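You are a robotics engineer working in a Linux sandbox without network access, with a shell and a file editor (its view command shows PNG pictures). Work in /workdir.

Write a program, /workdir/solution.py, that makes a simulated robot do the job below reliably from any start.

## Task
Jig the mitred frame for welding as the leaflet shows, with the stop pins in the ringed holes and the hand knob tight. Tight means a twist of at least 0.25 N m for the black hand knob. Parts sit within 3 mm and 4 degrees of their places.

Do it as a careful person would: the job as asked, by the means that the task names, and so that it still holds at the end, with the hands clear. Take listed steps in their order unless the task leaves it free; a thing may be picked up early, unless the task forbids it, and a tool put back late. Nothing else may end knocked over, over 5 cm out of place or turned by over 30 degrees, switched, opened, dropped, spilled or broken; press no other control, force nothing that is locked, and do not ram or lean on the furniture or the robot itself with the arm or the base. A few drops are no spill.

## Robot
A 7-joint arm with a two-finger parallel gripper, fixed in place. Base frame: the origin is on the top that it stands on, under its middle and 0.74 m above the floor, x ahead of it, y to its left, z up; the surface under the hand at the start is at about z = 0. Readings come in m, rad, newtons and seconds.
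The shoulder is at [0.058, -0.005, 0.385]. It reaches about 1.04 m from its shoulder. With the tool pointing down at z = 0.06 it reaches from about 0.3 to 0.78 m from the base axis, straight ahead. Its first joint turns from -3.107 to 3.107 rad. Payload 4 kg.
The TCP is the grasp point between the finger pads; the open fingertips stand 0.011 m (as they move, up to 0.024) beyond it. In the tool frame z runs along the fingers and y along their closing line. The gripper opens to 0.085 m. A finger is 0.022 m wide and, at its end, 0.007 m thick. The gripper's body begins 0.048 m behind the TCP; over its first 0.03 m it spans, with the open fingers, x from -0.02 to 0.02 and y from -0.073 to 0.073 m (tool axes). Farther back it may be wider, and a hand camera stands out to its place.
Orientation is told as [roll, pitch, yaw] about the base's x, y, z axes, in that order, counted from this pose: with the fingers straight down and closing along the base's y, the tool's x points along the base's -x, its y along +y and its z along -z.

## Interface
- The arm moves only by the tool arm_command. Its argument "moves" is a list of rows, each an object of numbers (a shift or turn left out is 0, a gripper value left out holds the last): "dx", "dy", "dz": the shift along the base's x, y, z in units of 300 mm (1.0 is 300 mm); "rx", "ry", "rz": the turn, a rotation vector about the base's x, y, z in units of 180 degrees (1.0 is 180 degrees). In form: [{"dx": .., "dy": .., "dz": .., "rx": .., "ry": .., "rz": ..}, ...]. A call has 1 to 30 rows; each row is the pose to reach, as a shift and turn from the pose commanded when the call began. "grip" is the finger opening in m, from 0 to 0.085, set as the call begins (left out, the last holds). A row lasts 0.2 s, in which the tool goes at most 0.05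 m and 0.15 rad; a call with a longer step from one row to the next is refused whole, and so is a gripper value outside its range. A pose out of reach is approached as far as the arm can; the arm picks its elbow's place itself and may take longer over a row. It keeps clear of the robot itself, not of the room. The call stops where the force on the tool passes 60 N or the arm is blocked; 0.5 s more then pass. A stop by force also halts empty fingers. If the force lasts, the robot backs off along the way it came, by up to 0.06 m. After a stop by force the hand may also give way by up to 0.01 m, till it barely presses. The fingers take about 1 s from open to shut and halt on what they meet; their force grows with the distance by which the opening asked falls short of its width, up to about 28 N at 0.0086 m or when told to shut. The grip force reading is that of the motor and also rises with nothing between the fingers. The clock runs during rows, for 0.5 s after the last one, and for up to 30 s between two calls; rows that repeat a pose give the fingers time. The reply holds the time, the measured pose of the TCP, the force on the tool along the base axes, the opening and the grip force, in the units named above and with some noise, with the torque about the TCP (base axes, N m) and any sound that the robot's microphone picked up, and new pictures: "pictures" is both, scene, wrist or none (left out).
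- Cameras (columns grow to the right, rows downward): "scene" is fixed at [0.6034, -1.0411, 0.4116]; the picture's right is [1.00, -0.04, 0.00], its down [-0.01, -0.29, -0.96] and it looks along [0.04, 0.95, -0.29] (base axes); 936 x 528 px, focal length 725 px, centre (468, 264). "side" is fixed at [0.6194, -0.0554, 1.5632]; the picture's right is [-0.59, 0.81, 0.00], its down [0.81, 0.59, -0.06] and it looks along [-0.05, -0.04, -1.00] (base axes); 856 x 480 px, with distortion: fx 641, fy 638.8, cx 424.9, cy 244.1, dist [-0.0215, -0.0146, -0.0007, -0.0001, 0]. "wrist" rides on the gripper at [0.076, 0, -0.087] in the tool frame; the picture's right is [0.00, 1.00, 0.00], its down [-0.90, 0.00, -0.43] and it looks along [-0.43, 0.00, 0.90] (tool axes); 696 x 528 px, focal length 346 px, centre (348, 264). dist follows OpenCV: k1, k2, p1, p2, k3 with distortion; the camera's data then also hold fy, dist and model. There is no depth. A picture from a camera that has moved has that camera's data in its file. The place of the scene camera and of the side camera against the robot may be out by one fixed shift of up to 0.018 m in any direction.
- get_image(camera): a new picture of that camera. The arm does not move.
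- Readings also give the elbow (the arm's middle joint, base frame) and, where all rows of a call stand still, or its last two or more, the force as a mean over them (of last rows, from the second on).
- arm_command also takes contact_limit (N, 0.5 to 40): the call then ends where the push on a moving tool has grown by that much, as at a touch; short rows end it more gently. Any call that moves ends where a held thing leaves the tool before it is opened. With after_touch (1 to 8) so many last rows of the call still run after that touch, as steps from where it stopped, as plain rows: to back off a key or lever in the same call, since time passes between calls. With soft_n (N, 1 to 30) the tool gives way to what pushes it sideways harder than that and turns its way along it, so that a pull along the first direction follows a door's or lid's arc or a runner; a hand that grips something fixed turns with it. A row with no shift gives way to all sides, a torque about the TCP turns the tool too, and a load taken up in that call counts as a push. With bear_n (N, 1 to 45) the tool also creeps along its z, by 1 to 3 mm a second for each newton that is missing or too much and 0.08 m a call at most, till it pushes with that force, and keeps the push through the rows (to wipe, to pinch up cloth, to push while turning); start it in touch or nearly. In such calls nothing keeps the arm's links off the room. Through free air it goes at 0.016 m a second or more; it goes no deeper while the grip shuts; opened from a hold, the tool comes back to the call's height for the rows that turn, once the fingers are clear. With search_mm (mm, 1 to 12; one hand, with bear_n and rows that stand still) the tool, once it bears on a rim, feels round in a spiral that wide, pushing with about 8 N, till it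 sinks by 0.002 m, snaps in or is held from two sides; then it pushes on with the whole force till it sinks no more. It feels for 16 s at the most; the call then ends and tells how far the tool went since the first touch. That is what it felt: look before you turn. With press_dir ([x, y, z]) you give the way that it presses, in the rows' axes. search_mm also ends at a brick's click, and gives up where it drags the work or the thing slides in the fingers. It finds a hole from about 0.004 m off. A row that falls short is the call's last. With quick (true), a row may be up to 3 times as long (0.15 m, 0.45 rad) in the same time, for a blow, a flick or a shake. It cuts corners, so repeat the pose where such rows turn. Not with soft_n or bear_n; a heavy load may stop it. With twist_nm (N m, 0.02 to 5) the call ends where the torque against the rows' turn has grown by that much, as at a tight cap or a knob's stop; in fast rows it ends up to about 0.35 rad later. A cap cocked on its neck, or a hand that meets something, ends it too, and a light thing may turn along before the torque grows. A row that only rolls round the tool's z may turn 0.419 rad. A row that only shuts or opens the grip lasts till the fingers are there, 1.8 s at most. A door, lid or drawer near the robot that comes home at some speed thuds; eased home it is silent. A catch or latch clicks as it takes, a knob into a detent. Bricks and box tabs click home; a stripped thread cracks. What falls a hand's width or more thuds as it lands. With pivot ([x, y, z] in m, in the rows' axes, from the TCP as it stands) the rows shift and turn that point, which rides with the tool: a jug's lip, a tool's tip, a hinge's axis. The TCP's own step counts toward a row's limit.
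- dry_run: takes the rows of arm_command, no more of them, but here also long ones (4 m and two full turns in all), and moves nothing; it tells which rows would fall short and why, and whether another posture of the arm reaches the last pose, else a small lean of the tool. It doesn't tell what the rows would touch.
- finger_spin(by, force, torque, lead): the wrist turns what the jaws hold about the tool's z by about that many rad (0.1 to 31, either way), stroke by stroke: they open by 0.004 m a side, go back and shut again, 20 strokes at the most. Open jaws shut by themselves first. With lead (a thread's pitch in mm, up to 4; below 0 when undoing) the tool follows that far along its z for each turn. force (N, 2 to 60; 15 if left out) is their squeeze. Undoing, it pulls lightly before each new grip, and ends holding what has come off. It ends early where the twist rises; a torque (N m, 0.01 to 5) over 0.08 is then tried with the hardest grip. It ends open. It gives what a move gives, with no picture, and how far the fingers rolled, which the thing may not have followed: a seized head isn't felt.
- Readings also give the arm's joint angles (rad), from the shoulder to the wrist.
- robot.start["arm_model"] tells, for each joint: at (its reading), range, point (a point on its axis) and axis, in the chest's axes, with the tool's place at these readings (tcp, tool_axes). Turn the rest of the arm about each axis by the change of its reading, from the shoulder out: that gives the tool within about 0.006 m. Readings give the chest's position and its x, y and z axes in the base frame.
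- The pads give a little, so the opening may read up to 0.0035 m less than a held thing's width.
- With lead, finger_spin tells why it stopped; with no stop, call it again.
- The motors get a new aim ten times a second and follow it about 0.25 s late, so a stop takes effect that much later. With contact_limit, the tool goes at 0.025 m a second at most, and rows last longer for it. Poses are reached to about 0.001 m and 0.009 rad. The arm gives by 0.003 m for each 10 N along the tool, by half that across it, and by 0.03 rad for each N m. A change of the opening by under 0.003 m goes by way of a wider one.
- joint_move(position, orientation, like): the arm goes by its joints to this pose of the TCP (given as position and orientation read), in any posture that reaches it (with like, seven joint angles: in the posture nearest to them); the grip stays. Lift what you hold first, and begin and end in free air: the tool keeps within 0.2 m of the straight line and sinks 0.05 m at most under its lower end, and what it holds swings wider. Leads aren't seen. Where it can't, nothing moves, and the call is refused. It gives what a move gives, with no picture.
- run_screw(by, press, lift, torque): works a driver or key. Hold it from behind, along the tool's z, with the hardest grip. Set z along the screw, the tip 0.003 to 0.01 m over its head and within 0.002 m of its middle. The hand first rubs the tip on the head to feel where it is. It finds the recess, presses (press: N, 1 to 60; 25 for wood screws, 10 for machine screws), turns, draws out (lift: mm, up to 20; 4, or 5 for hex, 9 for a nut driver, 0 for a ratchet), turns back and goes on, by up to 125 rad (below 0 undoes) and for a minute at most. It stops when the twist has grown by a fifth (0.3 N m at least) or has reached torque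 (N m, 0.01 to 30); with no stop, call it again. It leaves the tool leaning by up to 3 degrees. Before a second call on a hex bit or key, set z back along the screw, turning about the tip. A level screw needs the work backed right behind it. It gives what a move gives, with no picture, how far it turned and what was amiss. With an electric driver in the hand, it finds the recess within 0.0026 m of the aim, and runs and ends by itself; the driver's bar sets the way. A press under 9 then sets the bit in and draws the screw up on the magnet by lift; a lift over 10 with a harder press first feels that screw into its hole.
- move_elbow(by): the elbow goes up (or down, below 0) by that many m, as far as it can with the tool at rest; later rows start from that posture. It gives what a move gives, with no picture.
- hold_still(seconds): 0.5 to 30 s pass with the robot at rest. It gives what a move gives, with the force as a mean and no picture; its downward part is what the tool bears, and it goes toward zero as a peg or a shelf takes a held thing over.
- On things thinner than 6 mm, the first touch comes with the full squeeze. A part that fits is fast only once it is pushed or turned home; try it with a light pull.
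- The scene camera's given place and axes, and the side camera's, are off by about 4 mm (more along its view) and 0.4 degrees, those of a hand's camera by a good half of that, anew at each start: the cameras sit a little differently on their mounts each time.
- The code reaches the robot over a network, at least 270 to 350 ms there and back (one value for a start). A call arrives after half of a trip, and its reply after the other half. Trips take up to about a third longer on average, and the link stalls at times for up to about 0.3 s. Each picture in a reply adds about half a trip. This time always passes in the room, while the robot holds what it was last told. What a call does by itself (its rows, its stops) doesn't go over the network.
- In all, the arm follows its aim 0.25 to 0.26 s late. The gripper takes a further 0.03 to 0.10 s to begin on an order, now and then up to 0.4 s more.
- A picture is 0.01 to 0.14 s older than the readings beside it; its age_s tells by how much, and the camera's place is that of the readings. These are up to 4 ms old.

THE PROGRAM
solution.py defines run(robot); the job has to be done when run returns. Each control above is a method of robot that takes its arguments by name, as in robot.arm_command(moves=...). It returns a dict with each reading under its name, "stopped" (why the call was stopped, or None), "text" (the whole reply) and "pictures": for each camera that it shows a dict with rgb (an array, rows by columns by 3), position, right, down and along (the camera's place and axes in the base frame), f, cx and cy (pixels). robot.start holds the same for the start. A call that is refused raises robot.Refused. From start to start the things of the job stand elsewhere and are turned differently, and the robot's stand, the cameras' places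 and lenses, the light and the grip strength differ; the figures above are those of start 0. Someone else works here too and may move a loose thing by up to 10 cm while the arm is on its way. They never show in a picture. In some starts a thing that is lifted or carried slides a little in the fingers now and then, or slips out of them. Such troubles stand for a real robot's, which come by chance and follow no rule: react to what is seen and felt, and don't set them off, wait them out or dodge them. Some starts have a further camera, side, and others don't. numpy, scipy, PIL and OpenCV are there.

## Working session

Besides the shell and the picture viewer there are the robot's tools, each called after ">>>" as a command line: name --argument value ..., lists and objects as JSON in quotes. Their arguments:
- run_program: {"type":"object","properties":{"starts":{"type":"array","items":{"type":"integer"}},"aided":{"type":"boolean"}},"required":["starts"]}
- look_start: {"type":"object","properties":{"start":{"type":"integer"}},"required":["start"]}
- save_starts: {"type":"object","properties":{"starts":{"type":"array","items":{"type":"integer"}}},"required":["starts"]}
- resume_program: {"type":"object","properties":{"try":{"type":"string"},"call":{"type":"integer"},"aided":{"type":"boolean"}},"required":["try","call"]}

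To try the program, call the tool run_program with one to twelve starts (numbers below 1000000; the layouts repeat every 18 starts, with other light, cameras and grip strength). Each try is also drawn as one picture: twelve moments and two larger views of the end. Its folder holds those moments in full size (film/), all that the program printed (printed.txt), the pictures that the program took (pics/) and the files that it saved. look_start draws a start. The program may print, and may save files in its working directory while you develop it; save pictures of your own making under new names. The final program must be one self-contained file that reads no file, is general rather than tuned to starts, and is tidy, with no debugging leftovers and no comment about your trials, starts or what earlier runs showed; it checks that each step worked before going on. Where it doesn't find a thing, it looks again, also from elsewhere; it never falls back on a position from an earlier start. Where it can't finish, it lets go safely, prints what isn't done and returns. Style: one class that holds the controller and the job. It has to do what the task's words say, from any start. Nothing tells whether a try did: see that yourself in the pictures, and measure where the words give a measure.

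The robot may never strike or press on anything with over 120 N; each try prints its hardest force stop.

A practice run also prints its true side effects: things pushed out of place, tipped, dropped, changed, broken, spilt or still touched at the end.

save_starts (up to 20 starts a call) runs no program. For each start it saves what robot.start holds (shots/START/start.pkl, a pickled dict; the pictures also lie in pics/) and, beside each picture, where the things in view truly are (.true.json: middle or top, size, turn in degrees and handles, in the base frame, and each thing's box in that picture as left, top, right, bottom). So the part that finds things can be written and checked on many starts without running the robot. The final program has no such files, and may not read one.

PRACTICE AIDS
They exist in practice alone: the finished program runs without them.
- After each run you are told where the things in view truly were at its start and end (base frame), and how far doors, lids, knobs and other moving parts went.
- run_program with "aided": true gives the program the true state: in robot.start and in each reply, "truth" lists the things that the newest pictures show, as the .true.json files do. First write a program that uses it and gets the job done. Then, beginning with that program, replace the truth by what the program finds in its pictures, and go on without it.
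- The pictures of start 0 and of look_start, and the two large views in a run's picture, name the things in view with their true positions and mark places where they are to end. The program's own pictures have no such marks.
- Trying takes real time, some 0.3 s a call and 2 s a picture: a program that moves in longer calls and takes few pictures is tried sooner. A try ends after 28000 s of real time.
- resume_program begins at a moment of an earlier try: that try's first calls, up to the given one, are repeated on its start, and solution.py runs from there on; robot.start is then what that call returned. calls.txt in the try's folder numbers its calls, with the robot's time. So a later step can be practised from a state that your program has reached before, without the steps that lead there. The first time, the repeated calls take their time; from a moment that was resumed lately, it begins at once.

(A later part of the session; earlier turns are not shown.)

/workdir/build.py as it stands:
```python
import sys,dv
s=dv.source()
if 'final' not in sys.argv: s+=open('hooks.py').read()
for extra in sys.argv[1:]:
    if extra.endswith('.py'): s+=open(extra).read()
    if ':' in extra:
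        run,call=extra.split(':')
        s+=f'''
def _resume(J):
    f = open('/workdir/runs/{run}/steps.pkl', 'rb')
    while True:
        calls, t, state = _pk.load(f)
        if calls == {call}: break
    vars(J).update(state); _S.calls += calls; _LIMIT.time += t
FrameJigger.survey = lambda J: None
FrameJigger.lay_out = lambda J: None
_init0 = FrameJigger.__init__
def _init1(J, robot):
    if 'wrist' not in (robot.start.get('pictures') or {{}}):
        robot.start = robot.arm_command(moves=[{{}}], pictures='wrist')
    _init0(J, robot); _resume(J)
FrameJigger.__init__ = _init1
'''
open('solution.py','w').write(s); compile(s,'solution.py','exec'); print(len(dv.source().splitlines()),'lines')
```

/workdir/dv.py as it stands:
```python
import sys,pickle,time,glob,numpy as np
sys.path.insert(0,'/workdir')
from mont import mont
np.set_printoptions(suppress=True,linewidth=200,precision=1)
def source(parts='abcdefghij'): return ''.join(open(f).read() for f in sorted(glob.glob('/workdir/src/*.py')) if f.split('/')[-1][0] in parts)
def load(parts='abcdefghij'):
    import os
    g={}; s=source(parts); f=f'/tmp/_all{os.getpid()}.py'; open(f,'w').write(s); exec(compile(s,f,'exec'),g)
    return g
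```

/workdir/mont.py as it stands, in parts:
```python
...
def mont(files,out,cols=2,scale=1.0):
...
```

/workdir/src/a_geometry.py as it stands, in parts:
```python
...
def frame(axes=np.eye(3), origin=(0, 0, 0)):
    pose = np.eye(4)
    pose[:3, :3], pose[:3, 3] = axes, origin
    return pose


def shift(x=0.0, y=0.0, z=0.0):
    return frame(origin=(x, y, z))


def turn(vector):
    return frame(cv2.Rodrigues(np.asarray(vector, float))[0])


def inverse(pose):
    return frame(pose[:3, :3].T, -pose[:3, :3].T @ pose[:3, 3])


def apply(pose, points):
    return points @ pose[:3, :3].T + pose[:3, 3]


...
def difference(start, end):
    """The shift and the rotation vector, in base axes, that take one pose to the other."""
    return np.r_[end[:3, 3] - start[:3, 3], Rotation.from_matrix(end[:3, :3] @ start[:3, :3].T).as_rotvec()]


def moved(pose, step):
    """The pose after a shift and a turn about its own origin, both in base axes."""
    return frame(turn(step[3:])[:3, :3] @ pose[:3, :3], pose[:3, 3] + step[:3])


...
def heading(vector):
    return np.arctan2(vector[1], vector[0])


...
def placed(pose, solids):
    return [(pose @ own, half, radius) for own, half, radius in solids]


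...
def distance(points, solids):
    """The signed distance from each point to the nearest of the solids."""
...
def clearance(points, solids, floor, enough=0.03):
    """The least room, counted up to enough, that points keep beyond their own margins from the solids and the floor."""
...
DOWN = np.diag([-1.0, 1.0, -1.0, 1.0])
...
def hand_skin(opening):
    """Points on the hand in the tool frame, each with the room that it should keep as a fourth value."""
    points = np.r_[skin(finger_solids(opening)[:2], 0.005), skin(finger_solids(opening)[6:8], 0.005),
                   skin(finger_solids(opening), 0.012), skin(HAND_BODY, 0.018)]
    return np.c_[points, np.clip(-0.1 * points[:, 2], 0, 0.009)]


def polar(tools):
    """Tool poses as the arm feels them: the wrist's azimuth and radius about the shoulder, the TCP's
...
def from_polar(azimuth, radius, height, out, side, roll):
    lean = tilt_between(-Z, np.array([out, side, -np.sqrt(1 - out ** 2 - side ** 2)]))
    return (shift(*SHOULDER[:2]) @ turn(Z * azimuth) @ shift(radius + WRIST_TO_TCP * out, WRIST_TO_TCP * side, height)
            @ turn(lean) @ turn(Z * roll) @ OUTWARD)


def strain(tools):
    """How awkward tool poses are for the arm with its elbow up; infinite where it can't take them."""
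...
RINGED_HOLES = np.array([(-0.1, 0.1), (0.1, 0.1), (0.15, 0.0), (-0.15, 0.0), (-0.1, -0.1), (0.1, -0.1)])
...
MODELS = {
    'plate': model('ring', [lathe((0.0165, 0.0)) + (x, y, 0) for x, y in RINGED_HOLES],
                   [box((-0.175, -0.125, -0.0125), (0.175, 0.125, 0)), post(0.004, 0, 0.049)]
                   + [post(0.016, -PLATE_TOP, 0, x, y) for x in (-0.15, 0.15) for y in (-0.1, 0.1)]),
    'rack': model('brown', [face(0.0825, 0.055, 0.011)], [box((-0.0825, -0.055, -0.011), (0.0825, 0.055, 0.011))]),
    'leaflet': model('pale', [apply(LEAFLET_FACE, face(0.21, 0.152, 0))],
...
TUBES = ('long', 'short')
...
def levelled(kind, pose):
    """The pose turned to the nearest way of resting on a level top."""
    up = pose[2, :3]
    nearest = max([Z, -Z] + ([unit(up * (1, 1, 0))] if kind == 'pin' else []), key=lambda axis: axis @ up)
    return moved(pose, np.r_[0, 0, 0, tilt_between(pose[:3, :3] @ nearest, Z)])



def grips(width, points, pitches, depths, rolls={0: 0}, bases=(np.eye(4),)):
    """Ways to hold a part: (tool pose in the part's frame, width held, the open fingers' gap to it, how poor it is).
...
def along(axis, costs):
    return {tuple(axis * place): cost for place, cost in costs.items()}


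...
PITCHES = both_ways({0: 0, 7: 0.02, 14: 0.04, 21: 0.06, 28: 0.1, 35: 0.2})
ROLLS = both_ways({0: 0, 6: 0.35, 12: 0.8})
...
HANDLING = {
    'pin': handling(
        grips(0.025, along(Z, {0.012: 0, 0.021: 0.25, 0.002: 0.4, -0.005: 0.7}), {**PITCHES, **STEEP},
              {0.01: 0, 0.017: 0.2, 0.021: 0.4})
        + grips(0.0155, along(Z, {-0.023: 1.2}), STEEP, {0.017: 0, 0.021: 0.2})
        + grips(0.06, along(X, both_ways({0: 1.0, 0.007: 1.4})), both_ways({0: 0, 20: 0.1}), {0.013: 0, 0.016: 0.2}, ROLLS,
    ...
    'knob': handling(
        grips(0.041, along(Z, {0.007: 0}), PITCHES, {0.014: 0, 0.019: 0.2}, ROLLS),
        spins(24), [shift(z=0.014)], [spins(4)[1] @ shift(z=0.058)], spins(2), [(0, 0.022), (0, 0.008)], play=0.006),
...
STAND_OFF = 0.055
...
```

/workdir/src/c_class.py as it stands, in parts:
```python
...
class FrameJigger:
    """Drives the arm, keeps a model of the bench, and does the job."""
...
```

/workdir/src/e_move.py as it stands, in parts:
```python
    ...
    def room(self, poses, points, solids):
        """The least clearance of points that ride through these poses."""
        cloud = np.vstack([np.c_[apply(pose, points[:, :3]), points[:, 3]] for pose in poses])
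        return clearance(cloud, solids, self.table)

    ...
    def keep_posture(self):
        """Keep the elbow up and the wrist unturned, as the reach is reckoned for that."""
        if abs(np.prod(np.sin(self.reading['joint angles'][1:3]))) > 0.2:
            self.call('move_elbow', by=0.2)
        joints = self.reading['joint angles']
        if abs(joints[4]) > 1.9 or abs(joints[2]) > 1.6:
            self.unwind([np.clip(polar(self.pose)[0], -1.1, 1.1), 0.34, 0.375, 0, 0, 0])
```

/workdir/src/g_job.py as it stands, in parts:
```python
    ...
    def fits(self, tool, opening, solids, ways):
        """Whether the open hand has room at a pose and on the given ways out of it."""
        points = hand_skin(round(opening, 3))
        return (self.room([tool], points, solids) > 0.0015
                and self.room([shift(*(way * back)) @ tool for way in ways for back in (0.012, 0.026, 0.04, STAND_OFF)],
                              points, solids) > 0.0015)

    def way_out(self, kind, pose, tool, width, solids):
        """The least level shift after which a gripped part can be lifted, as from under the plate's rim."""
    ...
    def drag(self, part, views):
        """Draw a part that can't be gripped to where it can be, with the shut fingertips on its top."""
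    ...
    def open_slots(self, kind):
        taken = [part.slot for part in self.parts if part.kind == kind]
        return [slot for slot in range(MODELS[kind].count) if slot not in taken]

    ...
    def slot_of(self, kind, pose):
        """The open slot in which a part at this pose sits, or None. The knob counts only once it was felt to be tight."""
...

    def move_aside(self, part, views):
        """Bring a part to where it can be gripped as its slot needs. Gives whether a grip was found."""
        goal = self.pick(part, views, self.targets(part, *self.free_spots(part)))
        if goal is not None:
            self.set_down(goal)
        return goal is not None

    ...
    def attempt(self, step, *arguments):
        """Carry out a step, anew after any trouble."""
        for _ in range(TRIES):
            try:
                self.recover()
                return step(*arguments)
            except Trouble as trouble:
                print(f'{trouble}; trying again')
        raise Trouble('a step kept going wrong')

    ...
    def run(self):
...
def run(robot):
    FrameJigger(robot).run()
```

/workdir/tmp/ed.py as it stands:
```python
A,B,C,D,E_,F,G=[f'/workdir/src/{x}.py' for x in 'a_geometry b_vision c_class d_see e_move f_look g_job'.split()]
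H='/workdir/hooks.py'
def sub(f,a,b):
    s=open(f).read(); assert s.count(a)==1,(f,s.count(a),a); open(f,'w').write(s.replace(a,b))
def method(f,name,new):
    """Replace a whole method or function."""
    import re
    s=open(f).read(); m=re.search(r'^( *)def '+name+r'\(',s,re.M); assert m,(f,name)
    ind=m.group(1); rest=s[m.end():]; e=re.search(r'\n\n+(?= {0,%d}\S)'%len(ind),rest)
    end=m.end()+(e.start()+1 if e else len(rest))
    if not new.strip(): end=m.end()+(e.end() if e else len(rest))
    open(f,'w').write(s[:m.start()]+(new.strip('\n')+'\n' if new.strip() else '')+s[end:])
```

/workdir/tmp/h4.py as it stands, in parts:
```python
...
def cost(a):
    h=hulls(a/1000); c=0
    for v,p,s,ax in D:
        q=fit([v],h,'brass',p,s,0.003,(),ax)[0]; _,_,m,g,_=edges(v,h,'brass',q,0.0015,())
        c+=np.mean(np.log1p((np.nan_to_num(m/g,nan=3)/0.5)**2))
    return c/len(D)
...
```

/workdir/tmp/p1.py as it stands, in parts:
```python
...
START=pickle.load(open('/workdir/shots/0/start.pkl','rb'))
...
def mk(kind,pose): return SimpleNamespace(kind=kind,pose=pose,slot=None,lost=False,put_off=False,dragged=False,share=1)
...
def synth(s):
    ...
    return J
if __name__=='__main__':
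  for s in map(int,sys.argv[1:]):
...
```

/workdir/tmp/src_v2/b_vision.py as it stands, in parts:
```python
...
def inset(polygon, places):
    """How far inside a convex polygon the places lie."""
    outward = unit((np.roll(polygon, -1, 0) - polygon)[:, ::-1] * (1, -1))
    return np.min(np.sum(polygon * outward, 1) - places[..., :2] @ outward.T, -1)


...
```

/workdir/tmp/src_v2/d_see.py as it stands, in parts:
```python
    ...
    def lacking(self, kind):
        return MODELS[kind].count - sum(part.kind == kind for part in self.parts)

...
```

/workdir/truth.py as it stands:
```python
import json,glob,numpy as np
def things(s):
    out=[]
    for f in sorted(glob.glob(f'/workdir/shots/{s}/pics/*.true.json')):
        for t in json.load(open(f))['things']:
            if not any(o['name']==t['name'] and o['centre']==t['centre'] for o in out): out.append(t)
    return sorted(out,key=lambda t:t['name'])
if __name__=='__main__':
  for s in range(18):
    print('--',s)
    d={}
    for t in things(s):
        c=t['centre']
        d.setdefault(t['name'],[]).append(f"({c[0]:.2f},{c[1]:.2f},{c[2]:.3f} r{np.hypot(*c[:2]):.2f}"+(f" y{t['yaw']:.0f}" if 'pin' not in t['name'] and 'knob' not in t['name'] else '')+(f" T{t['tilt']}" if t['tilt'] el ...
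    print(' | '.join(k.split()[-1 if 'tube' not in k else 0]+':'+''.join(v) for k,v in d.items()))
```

```bash
cd /workdir/tmp && cat > ks.py <<'EOF'
"""kinematic simulator: python3 ks.py [-v] [-e N] layout..."""
import sys,os
os.environ['OMP_NUM_THREADS']=os.environ['OPENBLAS_NUM_THREADS']='1'
from p1 import *
import copy
cv2.setNumThreads(1)
VERB='-v' in sys.argv
class World:
    start=START
    class Refused(Exception): pass
    def __init__(s,J0,seed,events):
        s.rng=np.random.default_rng(seed); s.parts=[mk(p.kind,p.pose.copy()) for p in J0.parts]; s.fix=dict(J0.fixtures); s.plate=J0.plate; s.bench=J0.bench
        s.pose=from_polar(0,0.35,0.3,0,0,0); s.width=0.0; s.t=0; s.held=None; s.hold=None; s.log=[]; s.calls=0; s.events=events; s.picks=0; s.sincepick=0
        s.slips=set(s.rng.choice(12,events,replace=False)) if events else set(); s.moves=set(s.rng.choice(np.arange(12),events,replace=False)) if events else set()
    def say(s,*a):
        s.log.append(' '.join(map(str,a)))
        if VERB: print(f'[{s.t:.0f}]',*a)
    def reply(s,stopped=None,**k):
        return dict(time_s=s.t,position=s.pose[:3,3].tolist(),orientation=Rotation.from_matrix((s.pose@DOWN)[:3,:3]).as_euler('xyz').tolist(),width=s.width,stopped=stopped,finger_force=0,**{'joint angles':[0]*7},**k)
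    def solids(s,wo=None): return sum(s.fix.values(),[])+[x for p in s.parts if p is not wo and p is not s.held for x in placed(p.pose,MODELS[p.kind].solids)]
    def gap(s,pose):
        h=hand_skin(round(s.width,3)).copy(); h[:,3]=0; h[:,:3]=apply(pose,h[:,:3]); g=clearance(h,s.solids(),0)
        if s.held:
            p=apply(pose@s.hold,MODELS[s.held.kind].skin); q=apply(inverse(s.plate),p)
            if s.held.kind=='pin': p=p[np.linalg.norm(q[:,None,:2]-RINGED_HOLES,axis=-1).min(1)>0.009]
            sol=s.solids()
            if s.held.kind in('bridge','knob'):
                sol=[x for x in sol if x is not s.fix['plate'][1]]
                if s.held.kind=='knob' and np.hypot(*apply(inverse(s.plate),(pose@s.hold)[:3,3])[:2])<0.003: g=min(g,q[:,2].min()-0.044)
            g=min(g,clearance(np.c_[p,np.zeros(len(p))],sol,0)+0.001)
        return g
    def free_place(s,part,near,reach,rest):
        sk=MODELS[part.kind].skin
        for i in range(400):
            r=reach(i); a=s.rng.uniform(0,6.283)
            for z in (0,)+((0.042,) if reach(0)==0 else ()):
                pose=shift(near[0]+r*np.cos(a),near[1]+r*np.sin(a),z)@rest()
                on=np.all(np.abs(apply(inverse(s.plate),pose[:3,3])[:2])<(0.17,0.12))
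                if (z>0)==on and inset(s.bench,pose[:3,3])>0.06 and clearance(np.c_[apply(pose,sk)+(0,0,0.005),np.zeros(len(sk))],s.solids(part),-1)>0.003: return pose
    def slip(s):
        p,s.held=s.held,None; at=s.pose@s.hold; s.width=0.0; k=p.kind
        rest=(lambda:turn(Z*s.rng.uniform(0,6.283))@HANDLING[k].rests[1]) if k=='pin' else (lambda:turn(Z*(heading(at[:3,0])+s.rng.normal()*0.3))@HANDLING[k].rests[0])
        p.pose=s.free_place(p,at[:2,3],lambda i:i*0.001,rest); s.say('SLIP',k,(apply(inverse(s.plate),p.pose[:3,3])*1000).round())
    def meddle(s):
        L=[p for p in s.parts if p.pose[2,3]<0.035 and p is not s.held]
        if not L: return
        p=L[s.rng.integers(len(L))]; r0=shift(z=p.pose[2,3] if p.kind!='bridge' else 0.005)@frame(p.pose[:3,:3])
        q=s.free_place(p,p.pose[:2,3],lambda i:s.rng.uniform(0.04,0.1),lambda:r0)
        if q is not None and 0.22<np.hypot(*q[:2,3])<0.95: p.pose=q; s.say('MOVED',p.kind,(q[:3,3]*1000).round())
    def dry_run(s,moves): return {}
    def arm_command(s,moves,grip=None,contact_limit=None,pictures=None,bear_n=None,press_dir=None,search_mm=None):
        s.calls+=1; s.t+=0.9; p0=s.pose.copy(); assert 1<=len(moves)<=30
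        steps=np.array([[m.get(k,0) for k in('dx','dy','dz','rx','ry','rz')] for m in moves])*np.repeat((0.3,np.pi),3)
        poses=[moved(p0,x) for x in steps]
        for a,b in zip([p0]+poses,poses):
            d=difference(a,b)
            if np.linalg.norm(d[:3])>0.05 or np.linalg.norm(d[3:])>0.15: s.say('REFUSED',d); raise s.Refused('long row')
        if grip is not None:
            if s.held and grip>s.width:
                p,s.held=s.held,None; p.pose=levelled(p.kind,s.pose@s.hold); p.pose[2,3]+=0.0012
            s.width=grip
            if grip==0 and len(moves)==1:
                c=s.pose@shift(z=0.015); p=min(s.parts,key=lambda p:distance(c[:3,3],placed(p.pose,MODELS[p.kind].solids)))
                sk=apply(inverse(s.pose)@p.pose,MODELS[p.kind].skin); sk=sk[(abs(sk[:,0])<0.012)&(sk[:,2]<0.025)]
                if len(sk): s.held,s.hold,s.width=p,inverse(s.pose)@p.pose,min(np.ptp(sk[:,1]),0.041 if p.kind=='knob' else 1); s.sincepick=0; s.picks+=1; s.width=s.J.width if abs(s.J.width-s.width)<0.011 else s.width
        if bear_n:
            if not search_mm:
                c=s.pose@shift(z=0.024); p=min(s.parts,key=lambda p:distance(c[:3,3],placed(p.pose,MODELS[p.kind].solids))); p.pose=shift(*steps[-1][:3])@p.pose; s.pose=poses[-1]
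            return s.reply()
        for i,b in enumerate(poses):
            s.t+=0.2
            if contact_limit:
                a=s.pose; d=difference(a,b); n=int(np.linalg.norm(d[:3])/0.001)+1; s.t+=n*0.04; g0=min(s.gap(a),0)
                for j in range(1,n+1):
                    s.pose=moved(a,d*j/n)
                    if s.gap(s.pose)<g0-0.0004: return s.reply('touch')
            else:
                g0=min(s.gap(s.pose),0) if i==0 else g0
                s.pose=b
                if s.gap(b)<g0-0.002: s.say('COLLISION',round(s.gap(b),4),s.held and s.held.kind)
                if s.held and len(moves)>8 and s.picks-1 in s.slips and (s.rng.random()<0.07 or i==len(poses)-1):
                    s.slips.discard(s.picks-1); s.slip(); return s.reply('the held thing left the tool')
        if not s.held and len(moves)>8 and s.picks in s.moves and s.rng.random()<0.4: s.moves.discard(s.picks); s.meddle()
        return s.reply()
    def finger_spin(s,**k):
        s.pose=shift(z=-0.009)@s.pose; s.t+=190; p=[p for p in s.parts if p.kind=='knob'][0]; p.pose=shift(z=-0.009)@p.pose; return s.reply('twist')
    def joint_move(s,position,orientation,like):
        s.pose=frame(Rotation.from_euler('xyz',orientation).as_matrix(),position)@DOWN; return s.reply()
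class Ideal(FrameJigger):
    def survey(J):
        W=J.robot; J.plate=W.plate; J.fixtures=dict(W.fix); J.bench=W.bench; J.parts=[mk(p.kind,p.pose.copy()) for p in W.parts]
    def take_view(J): J.robot.t+=1; return SimpleNamespace(eye=J.pose@J.mount)
    def sifted(J,views,*a,**k): return views
    def near(J,kind,pose): return min([p for p in J.robot.parts if p.kind==kind],key=lambda p:np.linalg.norm((p.pose-pose)[:3,3]))
    def measure(J,views,kind,pose,*a):
        p=J.near(kind,pose); return (p.pose.copy(),1,1) if np.linalg.norm((p.pose-pose)[:3,3])<0.01 else (pose,0,1)
    measure_flat=measure
    def support(J,views,kind,pose,without=None):
        x,y,z=apply(inverse(views[-1].eye),pose[:3,3]); seen=len(views)>3 or abs(x)<z and abs(y)<0.75*z
        return J.measure(views,kind,pose)[1],float(seen)
    def seek(J,views,near=None,guesses=()):
        for p in J.robot.parts:
            if J.lacking(p.kind) and (near is None or np.abs(p.pose[:2,3]-near).max()<0.17) and not any(o.kind==p.kind and np.linalg.norm((o.pose-p.pose)[:3,3])<0.01 and not o.lost for o in J.parts):
                q=mk(p.kind,p.pose.copy()); q.slot=J.slot_of(p.kind,p.pose); J.parts.append(q)
    def see_held(J): pass
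def hook(name,f):
    g=getattr(Ideal,name)
    def h(J,*a,**k):
        b=a[0].pose.copy() if a and hasattr(a[0],'pose') else None; t=time.time(); r=g(J,*a,**k); f(J,r,b,time.time()-t,*a); return r
    setattr(Ideal,name,h)
hook('drag',lambda J,r,b,t,p,v:J.robot.say(f'drag({p.kind} {np.linalg.norm((p.pose-b)[:3,3])*1000:.0f} {t:.0f}s)'))
hook('move_aside',lambda J,r,b,t,p,v:J.robot.say(f'aside({p.kind} {b[2,2]:.0f}>{p.pose[2,2]:.0f} {t:.0f}s)' if r else f'noaside({p.kind} {t:.0f}s)'))
if VERB: hook('plan',lambda J,r,b,t,p,g:print('   plan',p.kind,(p.pose[:3,3]*1000).round(),r and (polar(r.tool).round(2),r.cost.round(2),r.width),f'{t:.1f}s'))
class Abort(Exception): pass
def one(s,events,seed=None):
    W=World(synth(s%18),s,events); J=Ideal(W); W.J=J; J.reading=W.reply(); t0=time.time(); n=[0]
    def pr(x):
        W.say('"'+x.replace('; trying again','')+'"'); n[0]+=1
        if n[0]>8 and 'again' in x: raise Abort
    Ideal.run.__globals__['print']=pr
    try: J.run()
    except Abort: pass
    ok='jigged' in W.log[-1]
    out=[]
    for x in W.log[:-1 if ok else None]:
        if not out or out[-1]!=x: out.append(x)
    sys.stdout.write(f"{s} {'ok' if ok else 'FAIL'} {W.t:.0f}s cpu{time.time()-t0:.0f} "+' '.join(out)+'\n'); sys.stdout.flush()
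    return J,W
if __name__=='__main__':
    a=[x for x in sys.argv[1:] if x!='-v']; ev=0
    if a[0]=='-e': ev=int(a[1]); a=a[2:]
    for s in map(int,a): one(s,ev)
EOF
timeout 500 python3 ks.py -v 0 2>&1 | tail -60
```

```text
   plan knob [248.  70.  14.] None 0.0s
   plan knob [248.  70.  14.] (array([ 0.3,  0.2,  0. , -0.1,  0.1, -1.1]), np.float64(1.4), np.float64(0.041)) 0.6s
   plan bridge [152. 195.  17.] (array([ 0.9,  0.3,  0. , -0.2,  0.1,  1.3]), np.float64(1.54), np.float64(0.03)) 0.5s
   plan pin [236. 169.  12.] None 0.0s
   plan pin [295. 138.  30.] (array([ 0.5,  0.3,  0.1,  0. ,  0. , -0.7]), np.float64(0.09), np.float64(0.025)) 0.0s
   plan pin [295. 138.  30.] (array([ 0.5,  0.3,  0.1,  0. ,  0. , -0.7]), np.float64(0.09), np.float64(0.025)) 0.0s
   plan pin [388. 209.  30.] (array([ 0.4,  0.3,  0.1,  0.3,  0.2, -1.2]), np.float64(0.46), np.float64(0.025)) 0.1s
   plan pin [388. 209.  30.] (array([ 0.4,  0.3,  0.1,  0.3,  0.2, -1.2]), np.float64(0.46), np.float64(0.025)) 0.0s
   plan pin [333. 316.  30.] (array([0.9, 0.4, 0.1, 0. , 0. , 0.1]), np.float64(0.0), np.float64(0.025)) 0.0s
   plan pin [333. 316.  30.] (array([0.9, 0.4, 0.1, 0. , 0. , 0.1]), np.float64(0.0), np.float64(0.025)) 0.0s
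   plan pin [392. 352.  30.] (array([0.8, 0.5, 0.1, 0. , 0. , 0.1]), np.float64(0.0), np.float64(0.025)) 0.0s
   plan pin [392. 352.  30.] (array([0.8, 0.5, 0.1, 0. , 0. , 0.1]), np.float64(0.0), np.float64(0.025)) 0.0s
   plan pin [177. 330.  30.] (array([ 1.2,  0.3,  0.1,  0. ,  0. , -0. ]), np.float64(0.0), np.float64(0.025)) 0.0s
   plan pin [177. 330.  30.] (array([ 1.2,  0.3,  0.1,  0. ,  0. , -0. ]), np.float64(0.0), np.float64(0.025)) 0.0s
   plan pin [236. 169.  12.] None 0.0s
   plan pin [236. 169.  12.] (array([ 0.4,  0.2,  0. , -0.1,  0.2,  0.4]), np.float64(3.23), np.float64(0.025)) 0.1s
   plan pin [236. 169.  12.] (array([ 0.4,  0.2,  0. , -0.1,  0.2,  0.4]), np.float64(3.23), np.float64(0.025)) 0.1s
[257] aside(pin 0>0 10s)
   plan pin [207. 404.  12.] (array([ 1.8,  0.3,  0. ,  0.2, -0.7, -1.3]), np.float64(2.16), np.float64(0.025)) 0.1s
   plan pin [207. 404.  12.] (array([ 1.8,  0.3,  0. ,  0.2, -0.7, -1.3]), np.float64(2.16), np.float64(0.025)) 0.0s
   plan long [ 695. -294.   12.] (array([-0.4,  0.7,  0. ,  0. ,  0. ,  1.3]), np.float64(0.11), np.float64(0.025)) 0.0s
   plan long [ 695. -294.   12.] (array([-0.4,  0.7,  0. ,  0. ,  0. ,  1.3]), np.float64(0.11), np.float64(0.025)) 0.0s
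   plan long [ 874. -342.   12.] None 0.0s
   plan long [ 874. -342.   12.] None 0.0s
[375] noaside(long 1s)
[384] drag(long 230 1s)
   plan long [ 662. -252.   12.] (array([-0.4,  0.7,  0. ,  0. ,  0. , -1.6]), np.float64(0.1), np.float64(0.025)) 0.0s
   plan long [ 662. -252.   12.] (array([-0.4,  0.7,  0. ,  0. ,  0. , -1.6]), np.float64(0.1), np.float64(0.025)) 0.0s
   plan short [ 433. -244.   12.] (array([-0.5,  0.5,  0. ,  0. ,  0. ,  0.7]), np.float64(0.21), np.float64(0.025)) 0.1s
   plan short [ 433. -244.   12.] (array([-0.5,  0.5,  0. ,  0. ,  0. ,  0.7]), np.float64(0.21), np.float64(0.025)) 0.0s
[487] "the short would not go down"
   plan short [ 407. -246.   12.] (array([-0.6,  0.5,  0. ,  0. ,  0. ,  0.1]), np.float64(0.2), np.float64(0.025)) 0.1s
   plan short [ 407. -246.   12.] (array([-0.6,  0.5,  0. ,  0. ,  0. ,  0.1]), np.float64(0.2), np.float64(0.025)) 0.0s
[541] "the short would not go down"
   plan short [ 407. -246.   12.] (array([-0.6,  0.5,  0. ,  0. ,  0. ,  0.1]), np.float64(0.2), np.float64(0.025)) 0.1s
   plan short [ 407. -246.   12.] (array([-0.6,  0.5,  0. ,  0. ,  0. ,  0.1]), np.float64(0.2), np.float64(0.025)) 0.0s
[595] "the short would not go down"
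   plan short [ 407. -246.   12.] (array([-0.6,  0.5,  0. ,  0. ,  0. ,  0.1]), np.float64(0.2), np.float64(0.025)) 0.1s
   plan short [ 407. -246.   12.] (array([-0.6,  0.5,  0. ,  0. ,  0. ,  0.1]), np.float64(0.2), np.float64(0.025)) 0.0s
[649] "the short would not go down"
   plan short [ 407. -246.   12.] (array([-0.6,  0.5,  0. ,  0. ,  0. ,  0.1]), np.float64(0.2), np.float64(0.025)) 0.1s
   plan short [ 407. -246.   12.] (array([-0.6,  0.5,  0. ,  0. ,  0. ,  0.1]), np.float64(0.2), np.float64(0.025)) 0.0s
[702] "the short would not go down"
   plan short [ 407. -246.   12.] (array([-0.6,  0.5,  0. ,  0. ,  0. ,  0.1]), np.float64(0.2), np.float64(0.025)) 0.1s
   plan short [ 407. -246.   12.] (array([-0.6,  0.5,  0. ,  0. ,  0. ,  0.1]), np.float64(0.2), np.float64(0.025)) 0.0s
[756] "the short would not go down"
   plan short [ 407. -246.   12.] (array([-0.6,  0.5,  0. ,  0. ,  0. ,  0.1]), np.float64(0.2), np.float64(0.025)) 0.1s
   plan short [ 407. -246.   12.] (array([-0.6,  0.5,  0. ,  0. ,  0. ,  0.1]), np.float64(0.2), np.float64(0.025)) 0.0s
[810] "the short would not go down"
[810] "Giving up: a step kept going wrong."
[835] "Not fitted: 2 short, 1 bridge, 1 knob."
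0 FAIL 835s cpu51 aside(pin 0>0 10s) noaside(long 1s) drag(long 230 1s) "the short would not go down" "Giving up: a step kept going wrong." "Not fitted: 2 short, 1 bridge, 1 knob."
```

```bash
cd /workdir/tmp && python3 - <<'EOF'
from ed import *
sub('ks.py',"            if s.held.kind in('bridge','knob'):","            if s.held.kind=='short' and abs(abs(apply(inverse(s.plate),(pose@s.hold)[:3,3])[0])-0.1247)<0.003: sol=sum(s.fix.values(),[])\n            if s.held.kind in('bridge','knob'):")
EOF
(timeout 570 python3 ks.py 0 2 4 6 8 10 12 14 16 > ka.txt 2>&1 &  timeout 570 python3 ks.py 1 3 5 7 9 11 13 15 17 > kb.txt 2>&1; wait); cat ka.txt kb.txt | cut -c1-400
```

```text
0 ok 888s cpu40 aside(pin 0>0 12s) noaside(long 1s) drag(long 230 2s) aside(knob 1>1 3s)
2 ok 771s cpu28 noaside(short 4s) drag(short 20 2s)
4 ok 731s cpu15 
6 ok 853s cpu32 noaside(short 4s) drag(short 35 3s) aside(knob 1>1 2s)
8 ok 809s cpu17 aside(knob 1>1 1s)
10 ok 781s cpu17 aside(knob 1>1 1s)
12 ok 760s cpu18 noaside(long 1s) drag(long 230 2s)
14 ok 752s cpu18 
16 ok 809s cpu25 noaside(short 2s) drag(short 170 1s) aside(knob 1>1 2s)
1 ok 814s cpu36 "the pin caught on something" noaside(long 1s) drag(long 170 2s)
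3 ok 798s cpu20 aside(short 1>1 2s)
5 ok 834s cpu78 noaside(pin 22s) drag(pin 170 3s) aside(pin 0>0 13s)
7 ok 816s cpu18 aside(knob 1>1 2s)
9 ok 812s cpu47 "the pin caught on something" noaside(knob 4s) drag(knob 290 3s)
11 ok 802s cpu32 aside(pin 0>0 11s) noaside(long 1s) drag(long 230 2s)
13 ok 824s cpu34 "the pin caught on something" noaside(long 1s) drag(long 230 2s)
15 ok 802s cpu19 aside(knob 1>1 2s)
17 ok 766s cpu25 noaside(long 1s) drag(long 120 2s)
```

```bash
cd /workdir/tmp && timeout 300 python3 ks.py -v 9 2>&1 | head -24 | cut -c1-200; python3 - <<'EOF'
from p1 import *
J=synth(9)
for p in J.parts: print(p.kind,(p.pose[:3,3]*1000).round(),(apply(inverse(J.plate),p.pose[:3,3])*1000).round(),p.pose[2,2].round(1))
EOF
```

```text
   plan knob [179.  70.  14.] None 0.0s
   plan knob [179.  70.  14.] None 2.4s
   plan knob [179.  70.  14.] None 0.0s
   plan knob [179.  70.  14.] None 1.3s
   plan bridge [ 85. 269.  17.] (array([1.5, 0.3, 0. , 0. , 0. , 0.8]), np.float64(0.08), np.float64(0.03)) 0.0s
   plan pin [511. 184.  30.] (array([ 0.4,  0.5,  0.1,  0. ,  0. , -0.3]), np.float64(0.0), np.float64(0.025)) 0.1s
   plan pin [511. 184.  30.] (array([ 0.4,  0.5,  0.1,  0. ,  0. , -0.3]), np.float64(0.0), np.float64(0.025)) 0.0s
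   plan pin [326. 289.  30.] (array([ 0.5,  0.4,  0.1, -0.2,  0.3, -1.4]), np.float64(0.45), np.float64(0.025)) 0.1s
   plan pin [326. 289.  30.] (array([ 0.5,  0.4,  0.1, -0.2,  0.3, -1.4]), np.float64(0.45), np.float64(0.025)) 0.1s
   plan pin [380. 347.  30.] (array([0.8, 0.5, 0.1, 0. , 0. , 0.5]), np.float64(0.0), np.float64(0.025)) 0.1s
   plan pin [380. 347.  30.] (array([0.8, 0.5, 0.1, 0. , 0. , 0.5]), np.float64(0.0), np.float64(0.025)) 0.0s
   plan pin [239. 345.  34.] (array([ 1.1,  0.4,  0.1,  0. ,  0. , -0. ]), np.float64(0.0), np.float64(0.025)) 0.0s
   plan pin [239. 345.  34.] (array([ 1.1,  0.4,  0.1,  0. ,  0. , -0. ]), np.float64(0.0), np.float64(0.025)) 0.0s
[137] "the pin caught on something"
   plan pin [ 86. 426.  29.] (array([1.5, 0.4, 0.1, 0. , 0. , 0.1]), np.float64(0.0), np.float64(0.025)) 0.0s
   plan pin [ 86. 426.  29.] (array([1.5, 0.4, 0.1, 0. , 0. , 0.1]), np.float64(0.0), np.float64(0.025)) 0.0s
   plan pin [360. 420.  30.] (array([ 0.9,  0.5,  0.1,  0. ,  0. , -0.3]), np.float64(0.03), np.float64(0.025)) 0.0s
   plan pin [360. 420.  30.] (array([ 0.9,  0.5,  0.1,  0. ,  0. , -0.3]), np.float64(0.03), np.float64(0.025)) 0.0s
   plan pin [269. 427.  30.] (array([ 1.1,  0.6,  0.1, -0.2,  0. , -0. ]), np.float64(0.59), np.float64(0.025)) 0.0s
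   plan pin [269. 427.  30.] (array([ 1.1,  0.6,  0.1, -0.2,  0. , -0. ]), np.float64(0.59), np.float64(0.025)) 0.0s
   plan long [ 634. -173.   12.] (array([-0.3,  0.6,  0. ,  0. ,  0. ,  1.1]), np.float64(0.04), np.float64(0.025)) 0.0s
   plan long [ 634. -173.   12.] (array([-0.3,  0.6,  0. ,  0. ,  0. ,  1.1]), np.float64(0.04), np.float64(0.025)) 0.0s
   plan long [ 753. -187.   12.] (array([-0.3,  0.7,  0. ,  0. ,  0. ,  1.1]), np.float64(0.38), np.float64(0.025)) 0.0s
   plan long [ 753. -187.   12.] (array([-0.3,  0.7,  0. ,  0. ,  0. ,  1.1]), np.float64(0.38), np.float64(0.025)) 0.0s
knob [179.  70.  14.] [-143. -149.  -28.] 1.0
long [ 634. -173.   12.] [351.   1. -30.] 1.0
long [ 753. -187.   12.] [445.  75. -30.] 1.0
bridge [ 85. 269.  17.] [-350.  -75.  -25.] 1.0
short [ 521. -105.   12.] [223. -31. -30.] 1.0
short [ 533. -199.   12.] [298. -89. -30.] 1.0
pin [380. 347.  30.] [-197.  189.  -12.] 1.0
pin [360. 420.  30.] [-262.  226.  -12.] 1.0
pin [511. 184.  30.] [ 11. 166. -12.] 1.0
pin [239. 345.  34.] [-295.   88.   -8.] 1.0
pin [326. 289.  30.] [-194.  110.  -12.] 0.9
pin [269. 427.  30.] [-332.  167.  -12.] 1.0
```

```bash
cd /workdir && ls shots/9/pics; cat mont.py
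```

```text
000_scene.json
000_scene.png
000_scene.true.json
000_side.json
000_side.png
000_side.true.json
000_wrist.json
000_wrist.png
000_wrist.true.json
import sys,cv2,numpy as np
def mont(files,out,cols=2,scale=1.0):
    ims=[cv2.imread(f) if isinstance(f,str) else f for f in files]
    ims=[cv2.resize(i,None,fx=scale,fy=scale,interpolation=cv2.INTER_AREA if scale<1 else cv2.INTER_CUBIC) for i in ims]
    h=max(i.shape[0] for i in ims); w=max(i.shape[1] for i in ims); rows=-(-len(ims)//cols)
    c=np.zeros((rows*h,cols*w,3),np.uint8)
    for k,i in enumerate(ims):
        y,x=k//cols*h,k%cols*w; c[y:y+i.shape[0],x:x+i.shape[1]]=i
        if isinstance(files[k],str): cv2.putText(c,files[k].split('/')[-1][:-4],(x+4,y+16),0,0.5,(0,255,255),1)
    cv2.imwrite(out,c)
if __name__=='__main__':
    mont(sys.argv[3:],'/workdir/tmp/m.jpg',int(sys.argv[1]),float(sys.argv[2]))
```

```bash
cd /workdir && python3 - <<'EOF'
import cv2,numpy as np
a=cv2.imread('shots/9/pics/000_side.png'); b=cv2.imread('shots/9/pics/000_scene.png')
from mont import mont
mont([a,b],'tmp/m.jpg',1,1.0)
EOF
```

```text
(no output)
```

View /workdir/tmp/m.jpg

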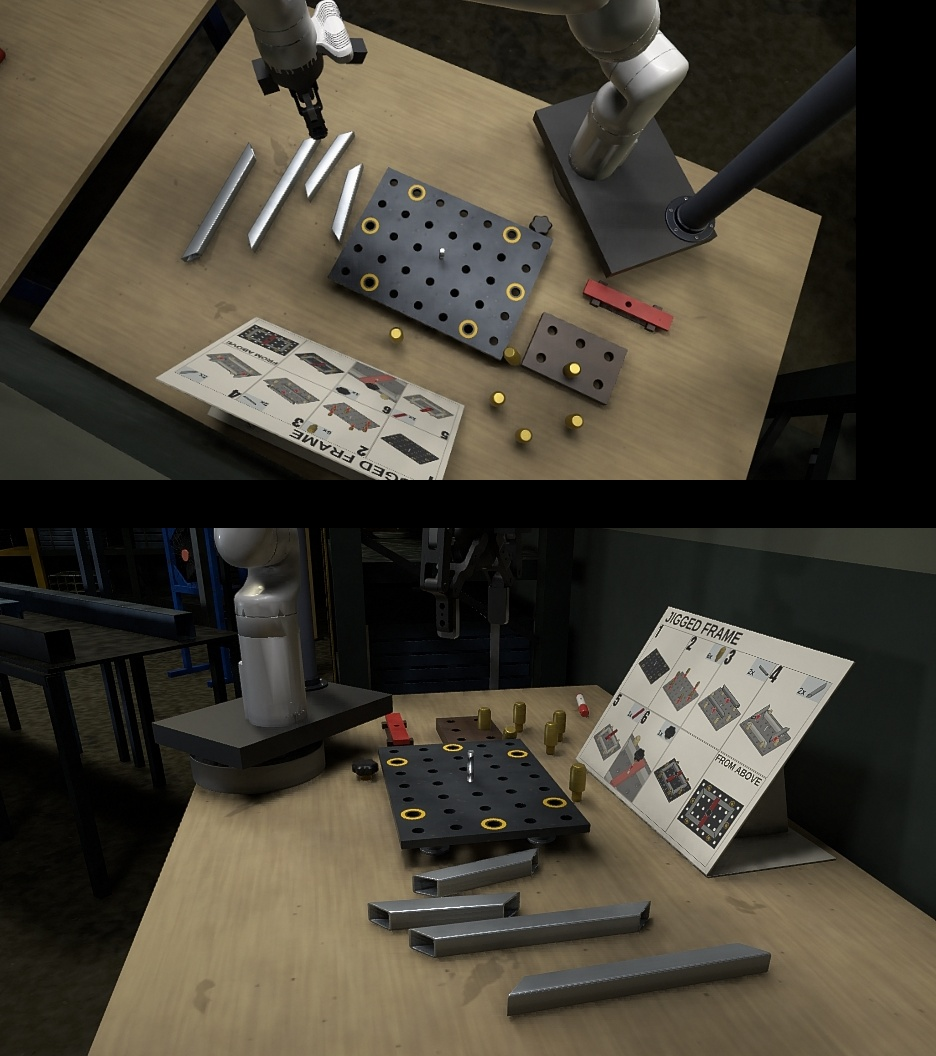

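```bash
cd /workdir/tmp && cat > p8.py <<'EOF'
from p1 import *
def why(J,part):
    how=HANDLING[part.kind]; solids=J.solids(part); tools=(part.pose@how.turns)[:,None]@how.tools; c=strain(tools)
    out=[]
    for a,g in zip(*np.nonzero(np.isfinite(c))):
        t=tools[a,g]; op=how.widths[g]+2*how.gaps[g]
        r=min(J.room([t],hand_skin(round(op,3)),solids),J.room([t],hand_skin(how.widths[g]),solids))
        out.append((r,a,g,op))
    out.sort(reverse=True); print('finite',len(out))
    for r,a,g,op in out[:8]:
        t=tools[a,g]; h=hand_skin(round(op,3)); P=apply(t,h[:,:3]); d=[(distance(P,s)-h[:,3]).min() for s in J.fixtures.values()]
        print(f'{r*1000:.1f}',polar(t).round(2).tolist(),round(op,3),'fits',J.fits(t,op,solids,[-t[:3,2]]),np.isfinite(strain(t@shift(z=-STAND_OFF))),dict(zip(J.fixtures,(np.array(d)*1000).round(1).tolist())),J.way_out(part.kind,part.pose,t,how.widths[g],solids))
if __name__=='__main__':
    J=synth(9); k=[p for p in J.parts if p.kind=='knob'][0]; why(J,k); print(J.plate[:3,3])
    import pickle
    for t in things(9):
        if 'plate' in t['name']: print(t)
EOF
python3 p8.py
```

```text
finite 1308
0.6 [0.6, 0.26, 0.04, -0.36, -0.03, 0.08] 0.059 fits False True {'stand': 21.8, 'plate': 0.6, 'rack': 80.2, 'leaflet': 223.3, 'wall': 403.2, 'cradle': 98.9} [-0.  0.  0.]
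0.5 [0.6, 0.26, 0.04, -0.36, -0.03, 0.08] 0.048 fits False True {'stand': 24.8, 'plate': 0.5, 'rack': 80.2, 'leaflet': 223.3, 'wall': 403.2, 'cradle': 103.1} [-0.  0.  0.]
0.4 [0.6, 0.26, 0.04, -0.36, -0.03, 0.08] 0.053 fits False True {'stand': 23.4, 'plate': 0.4, 'rack': 80.2, 'leaflet': 223.3, 'wall': 403.2, 'cradle': 101.1} [-0.  0.  0.]
-1.2 [0.72, 0.25, 0.04, -0.35, -0.08, 0.22] 0.048 fits False True {'stand': 12.8, 'plate': -1.2, 'rack': 62.5, 'leaflet': 223.1, 'wall': 404.2, 'cradle': 100.4} [-0.  0.  0.]
-1.3 [0.85, 0.25, 0.04, -0.35, -0.13, 0.07] 0.048 fits False True {'stand': 4.9, 'plate': -0.3, 'rack': 58.5, 'leaflet': 224.9, 'wall': 409.3, 'cradle': 95.0} [-0. -0.  0.]
-1.3 [0.85, 0.25, 0.04, -0.35, -0.13, 0.07] 0.053 fits False True {'stand': 4.7, 'plate': -0.1, 'rack': 58.5, 'leaflet': 224.9, 'wall': 409.3, 'cradle': 93.0} [-0. -0.  0.]
-1.3 [0.85, 0.25, 0.04, -0.35, -0.13, 0.07] 0.059 fits False True {'stand': 4.4, 'plate': 0.5, 'rack': 58.5, 'leaflet': 224.9, 'wall': 409.3, 'cradle': 90.6} [-0. -0.  0.]
-1.3 [0.73, 0.25, 0.04, -0.36, -0.08, -0.06] 0.053 fits False True {'stand': 20.8, 'plate': -1.1, 'rack': 74.3, 'leaflet': 221.6, 'wall': 399.8, 'cradle': 95.1} None
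[0.4 0.1 0. ]
```

```bash
cd /workdir/tmp && python3 - <<'EOF'
from ed import *
sub(A,"grips(0.041, along(Z, {0.007: 0}), PITCHES, {0.014: 0, 0.019: 0.2}, ROLLS)","grips(0.041, along(Z, {0.007: 0}), PITCHES, {0.014: 0, 0.019: 0.2, 0.0215: 0.7}, ROLLS)")
EOF
cd .. && cat > x_tubes.py <<'EOF'
def _job(J):
    J.attempt(J.survey)
    for kind in TUBES:
        for _ in range(8):
            if J.open_slots(kind): J.attempt(J.fetch, kind)
    J.attempt(J.verify)
FrameJigger.do_job = _job
EOF
python3 build.py x_tubes.py
```

```text
1540 lines
```

>>> run_program --starts '[36,42]' --aided true

```text
start 36: the program ran to its end; ended at 667 s after 333 calls; force stops 0; side effects: fx short1 is still touched; picture: runs/015_start36/film.png
truly, at the start (base frame, m): stop pin middle [0.236, 0.169, 0.012], turned 139.0 degrees; stop pin middle [0.392, 0.352, 0.03], turned -159.0 degrees; stop pin middle [0.177, 0.33, 0.03], turned -170.0 degrees; stop pin middle [0.388, 0.209, 0.03], turned 148.0 degrees; stop pin middle [0.333, 0.316, 0.03], turned -22.0 degrees; stop pin middle [0.295, 0.138, 0.03], turned -113.0 degrees; long mitred tube middle [0.695, -0.294, 0.013], turned 50.0 degrees; long mitred tube middle [0.874, -0.342, 0.013], turned 67.0 degrees; short mitred tube middle [0.433, -0.244, 0.013], turned 11.0 degrees; short mitred tube middle [0.788, -0.043, 0.013], turned -123.0 degrees; red clamp bridge middle [0.153, 0.195, 0.017], turned -50.0 degrees; black hand knob middle [0.248, 0.07, 0.014], turned -15.0 degrees
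truly, at the end (base frame, m): stop pin middle [0.236, 0.169, 0.012], turned 139.0 degrees; stop pin middle [0.392, 0.352, 0.03], turned -159.0 degrees; stop pin middle [0.177, 0.33, 0.03], turned -170.0 degrees; stop pin middle [0.388, 0.209, 0.03], turned 148.0 degrees; stop pin middle [0.333, 0.316, 0.03], turned -22.0 degrees; stop pin middle [0.295, 0.138, 0.03], turned -113.0 degrees; long mitred tube middle [0.509, 0.064, 0.055], turned -41.0 degrees; long mitred tube middle [0.874, -0.342, 0.013], turned 67.0 degrees; short mitred tube middle [0.368, 0.092, 0.109], turned 45.0 degrees; short mitred tube middle [0.544, -0.085, 0.055], turned -135.0 degrees; red clamp bridge middle [0.153, 0.195, 0.017], turned -50.0 degrees; black hand knob middle [0.248, 0.07, 0.014], turned -15.0 degrees; fixture leaflet middle [0.627, 0.174, 0.133], turned -43.0 degrees
the long is no longer where it was; trying again
the long is no longer where it was; trying again
the long was not under the fingers; trying again
the short would not go down; trying again
the short would not go down; trying again
the short would not go down; trying again
the short would not go down; trying again
EXC <run_path>._Abort: dev abort

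start 42: the program ran to its end; ended at 516 s after 272 calls; force stops 0; side effects: none; picture: runs/015_start42/film.png
truly, at the start (base frame, m): stop pin middle [0.344, 0.324, 0.03], turned -120.0 degrees; stop pin middle [0.377, 0.366, 0.03], turned 69.0 degrees; stop pin middle [0.057, 0.366, 0.03], turned -174.0 degrees; stop pin middle [0.209, 0.228, 0.03], turned -6.0 degrees; stop pin middle [0.105, 0.402, 0.013], turned 47.0 degrees; stop pin middle [0.151, 0.484, 0.03], turned -19.0 degrees; long mitred tube middle [0.669, -0.15, 0.013], turned 48.0 degrees; long mitred tube middle [0.687, -0.289, 0.013], turned 40.0 degrees; short mitred tube middle [0.543, -0.038, 0.013], turned 44.0 degrees; short mitred tube middle [0.558, -0.144, 0.013], turned 52.0 degrees; red clamp bridge middle [0.085, 0.269, 0.017], turned -45.0 degrees; black hand knob middle [0.303, -0.045, 0.014], turned 72.0 degrees; fixture leaflet middle [0.613, 0.221, 0.133], turned -45.0 degrees
truly, at the end (base frame, m): stop pin middle [0.344, 0.324, 0.03], turned -120.0 degrees; stop pin middle [0.377, 0.366, 0.03], turned 69.0 degrees; stop pin middle [0.057, 0.366, 0.03], turned -174.0 degrees; stop pin middle [0.209, 0.228, 0.03], turned -6.0 degrees; stop pin middle [0.105, 0.402, 0.013], turned 47.0 degrees; stop pin middle [0.151, 0.484, 0.03], turned -19.0 degrees; long mitred tube middle [0.438, 0.128, 0.055], turned -44.0 degrees; long mitred tube middle [0.332, 0.022, 0.055], turned 135.0 degrees; short mitred tube middle [0.474, -0.013, 0.055], turned -135.0 degrees; short mitred tube middle [0.297, 0.162, 0.055], turned 45.0 degrees; red clamp bridge middle [0.085, 0.269, 0.017], turned -45.0 degrees; black hand knob middle [0.303, -0.045, 0.014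], turned 72.0 degrees; fixture leaflet middle [0.613, 0.221, 0.133], turned -45.0 degrees
the short is no longer where it was; trying again
Not fitted: 6 pin, 1 bridge, 1 knob.
```

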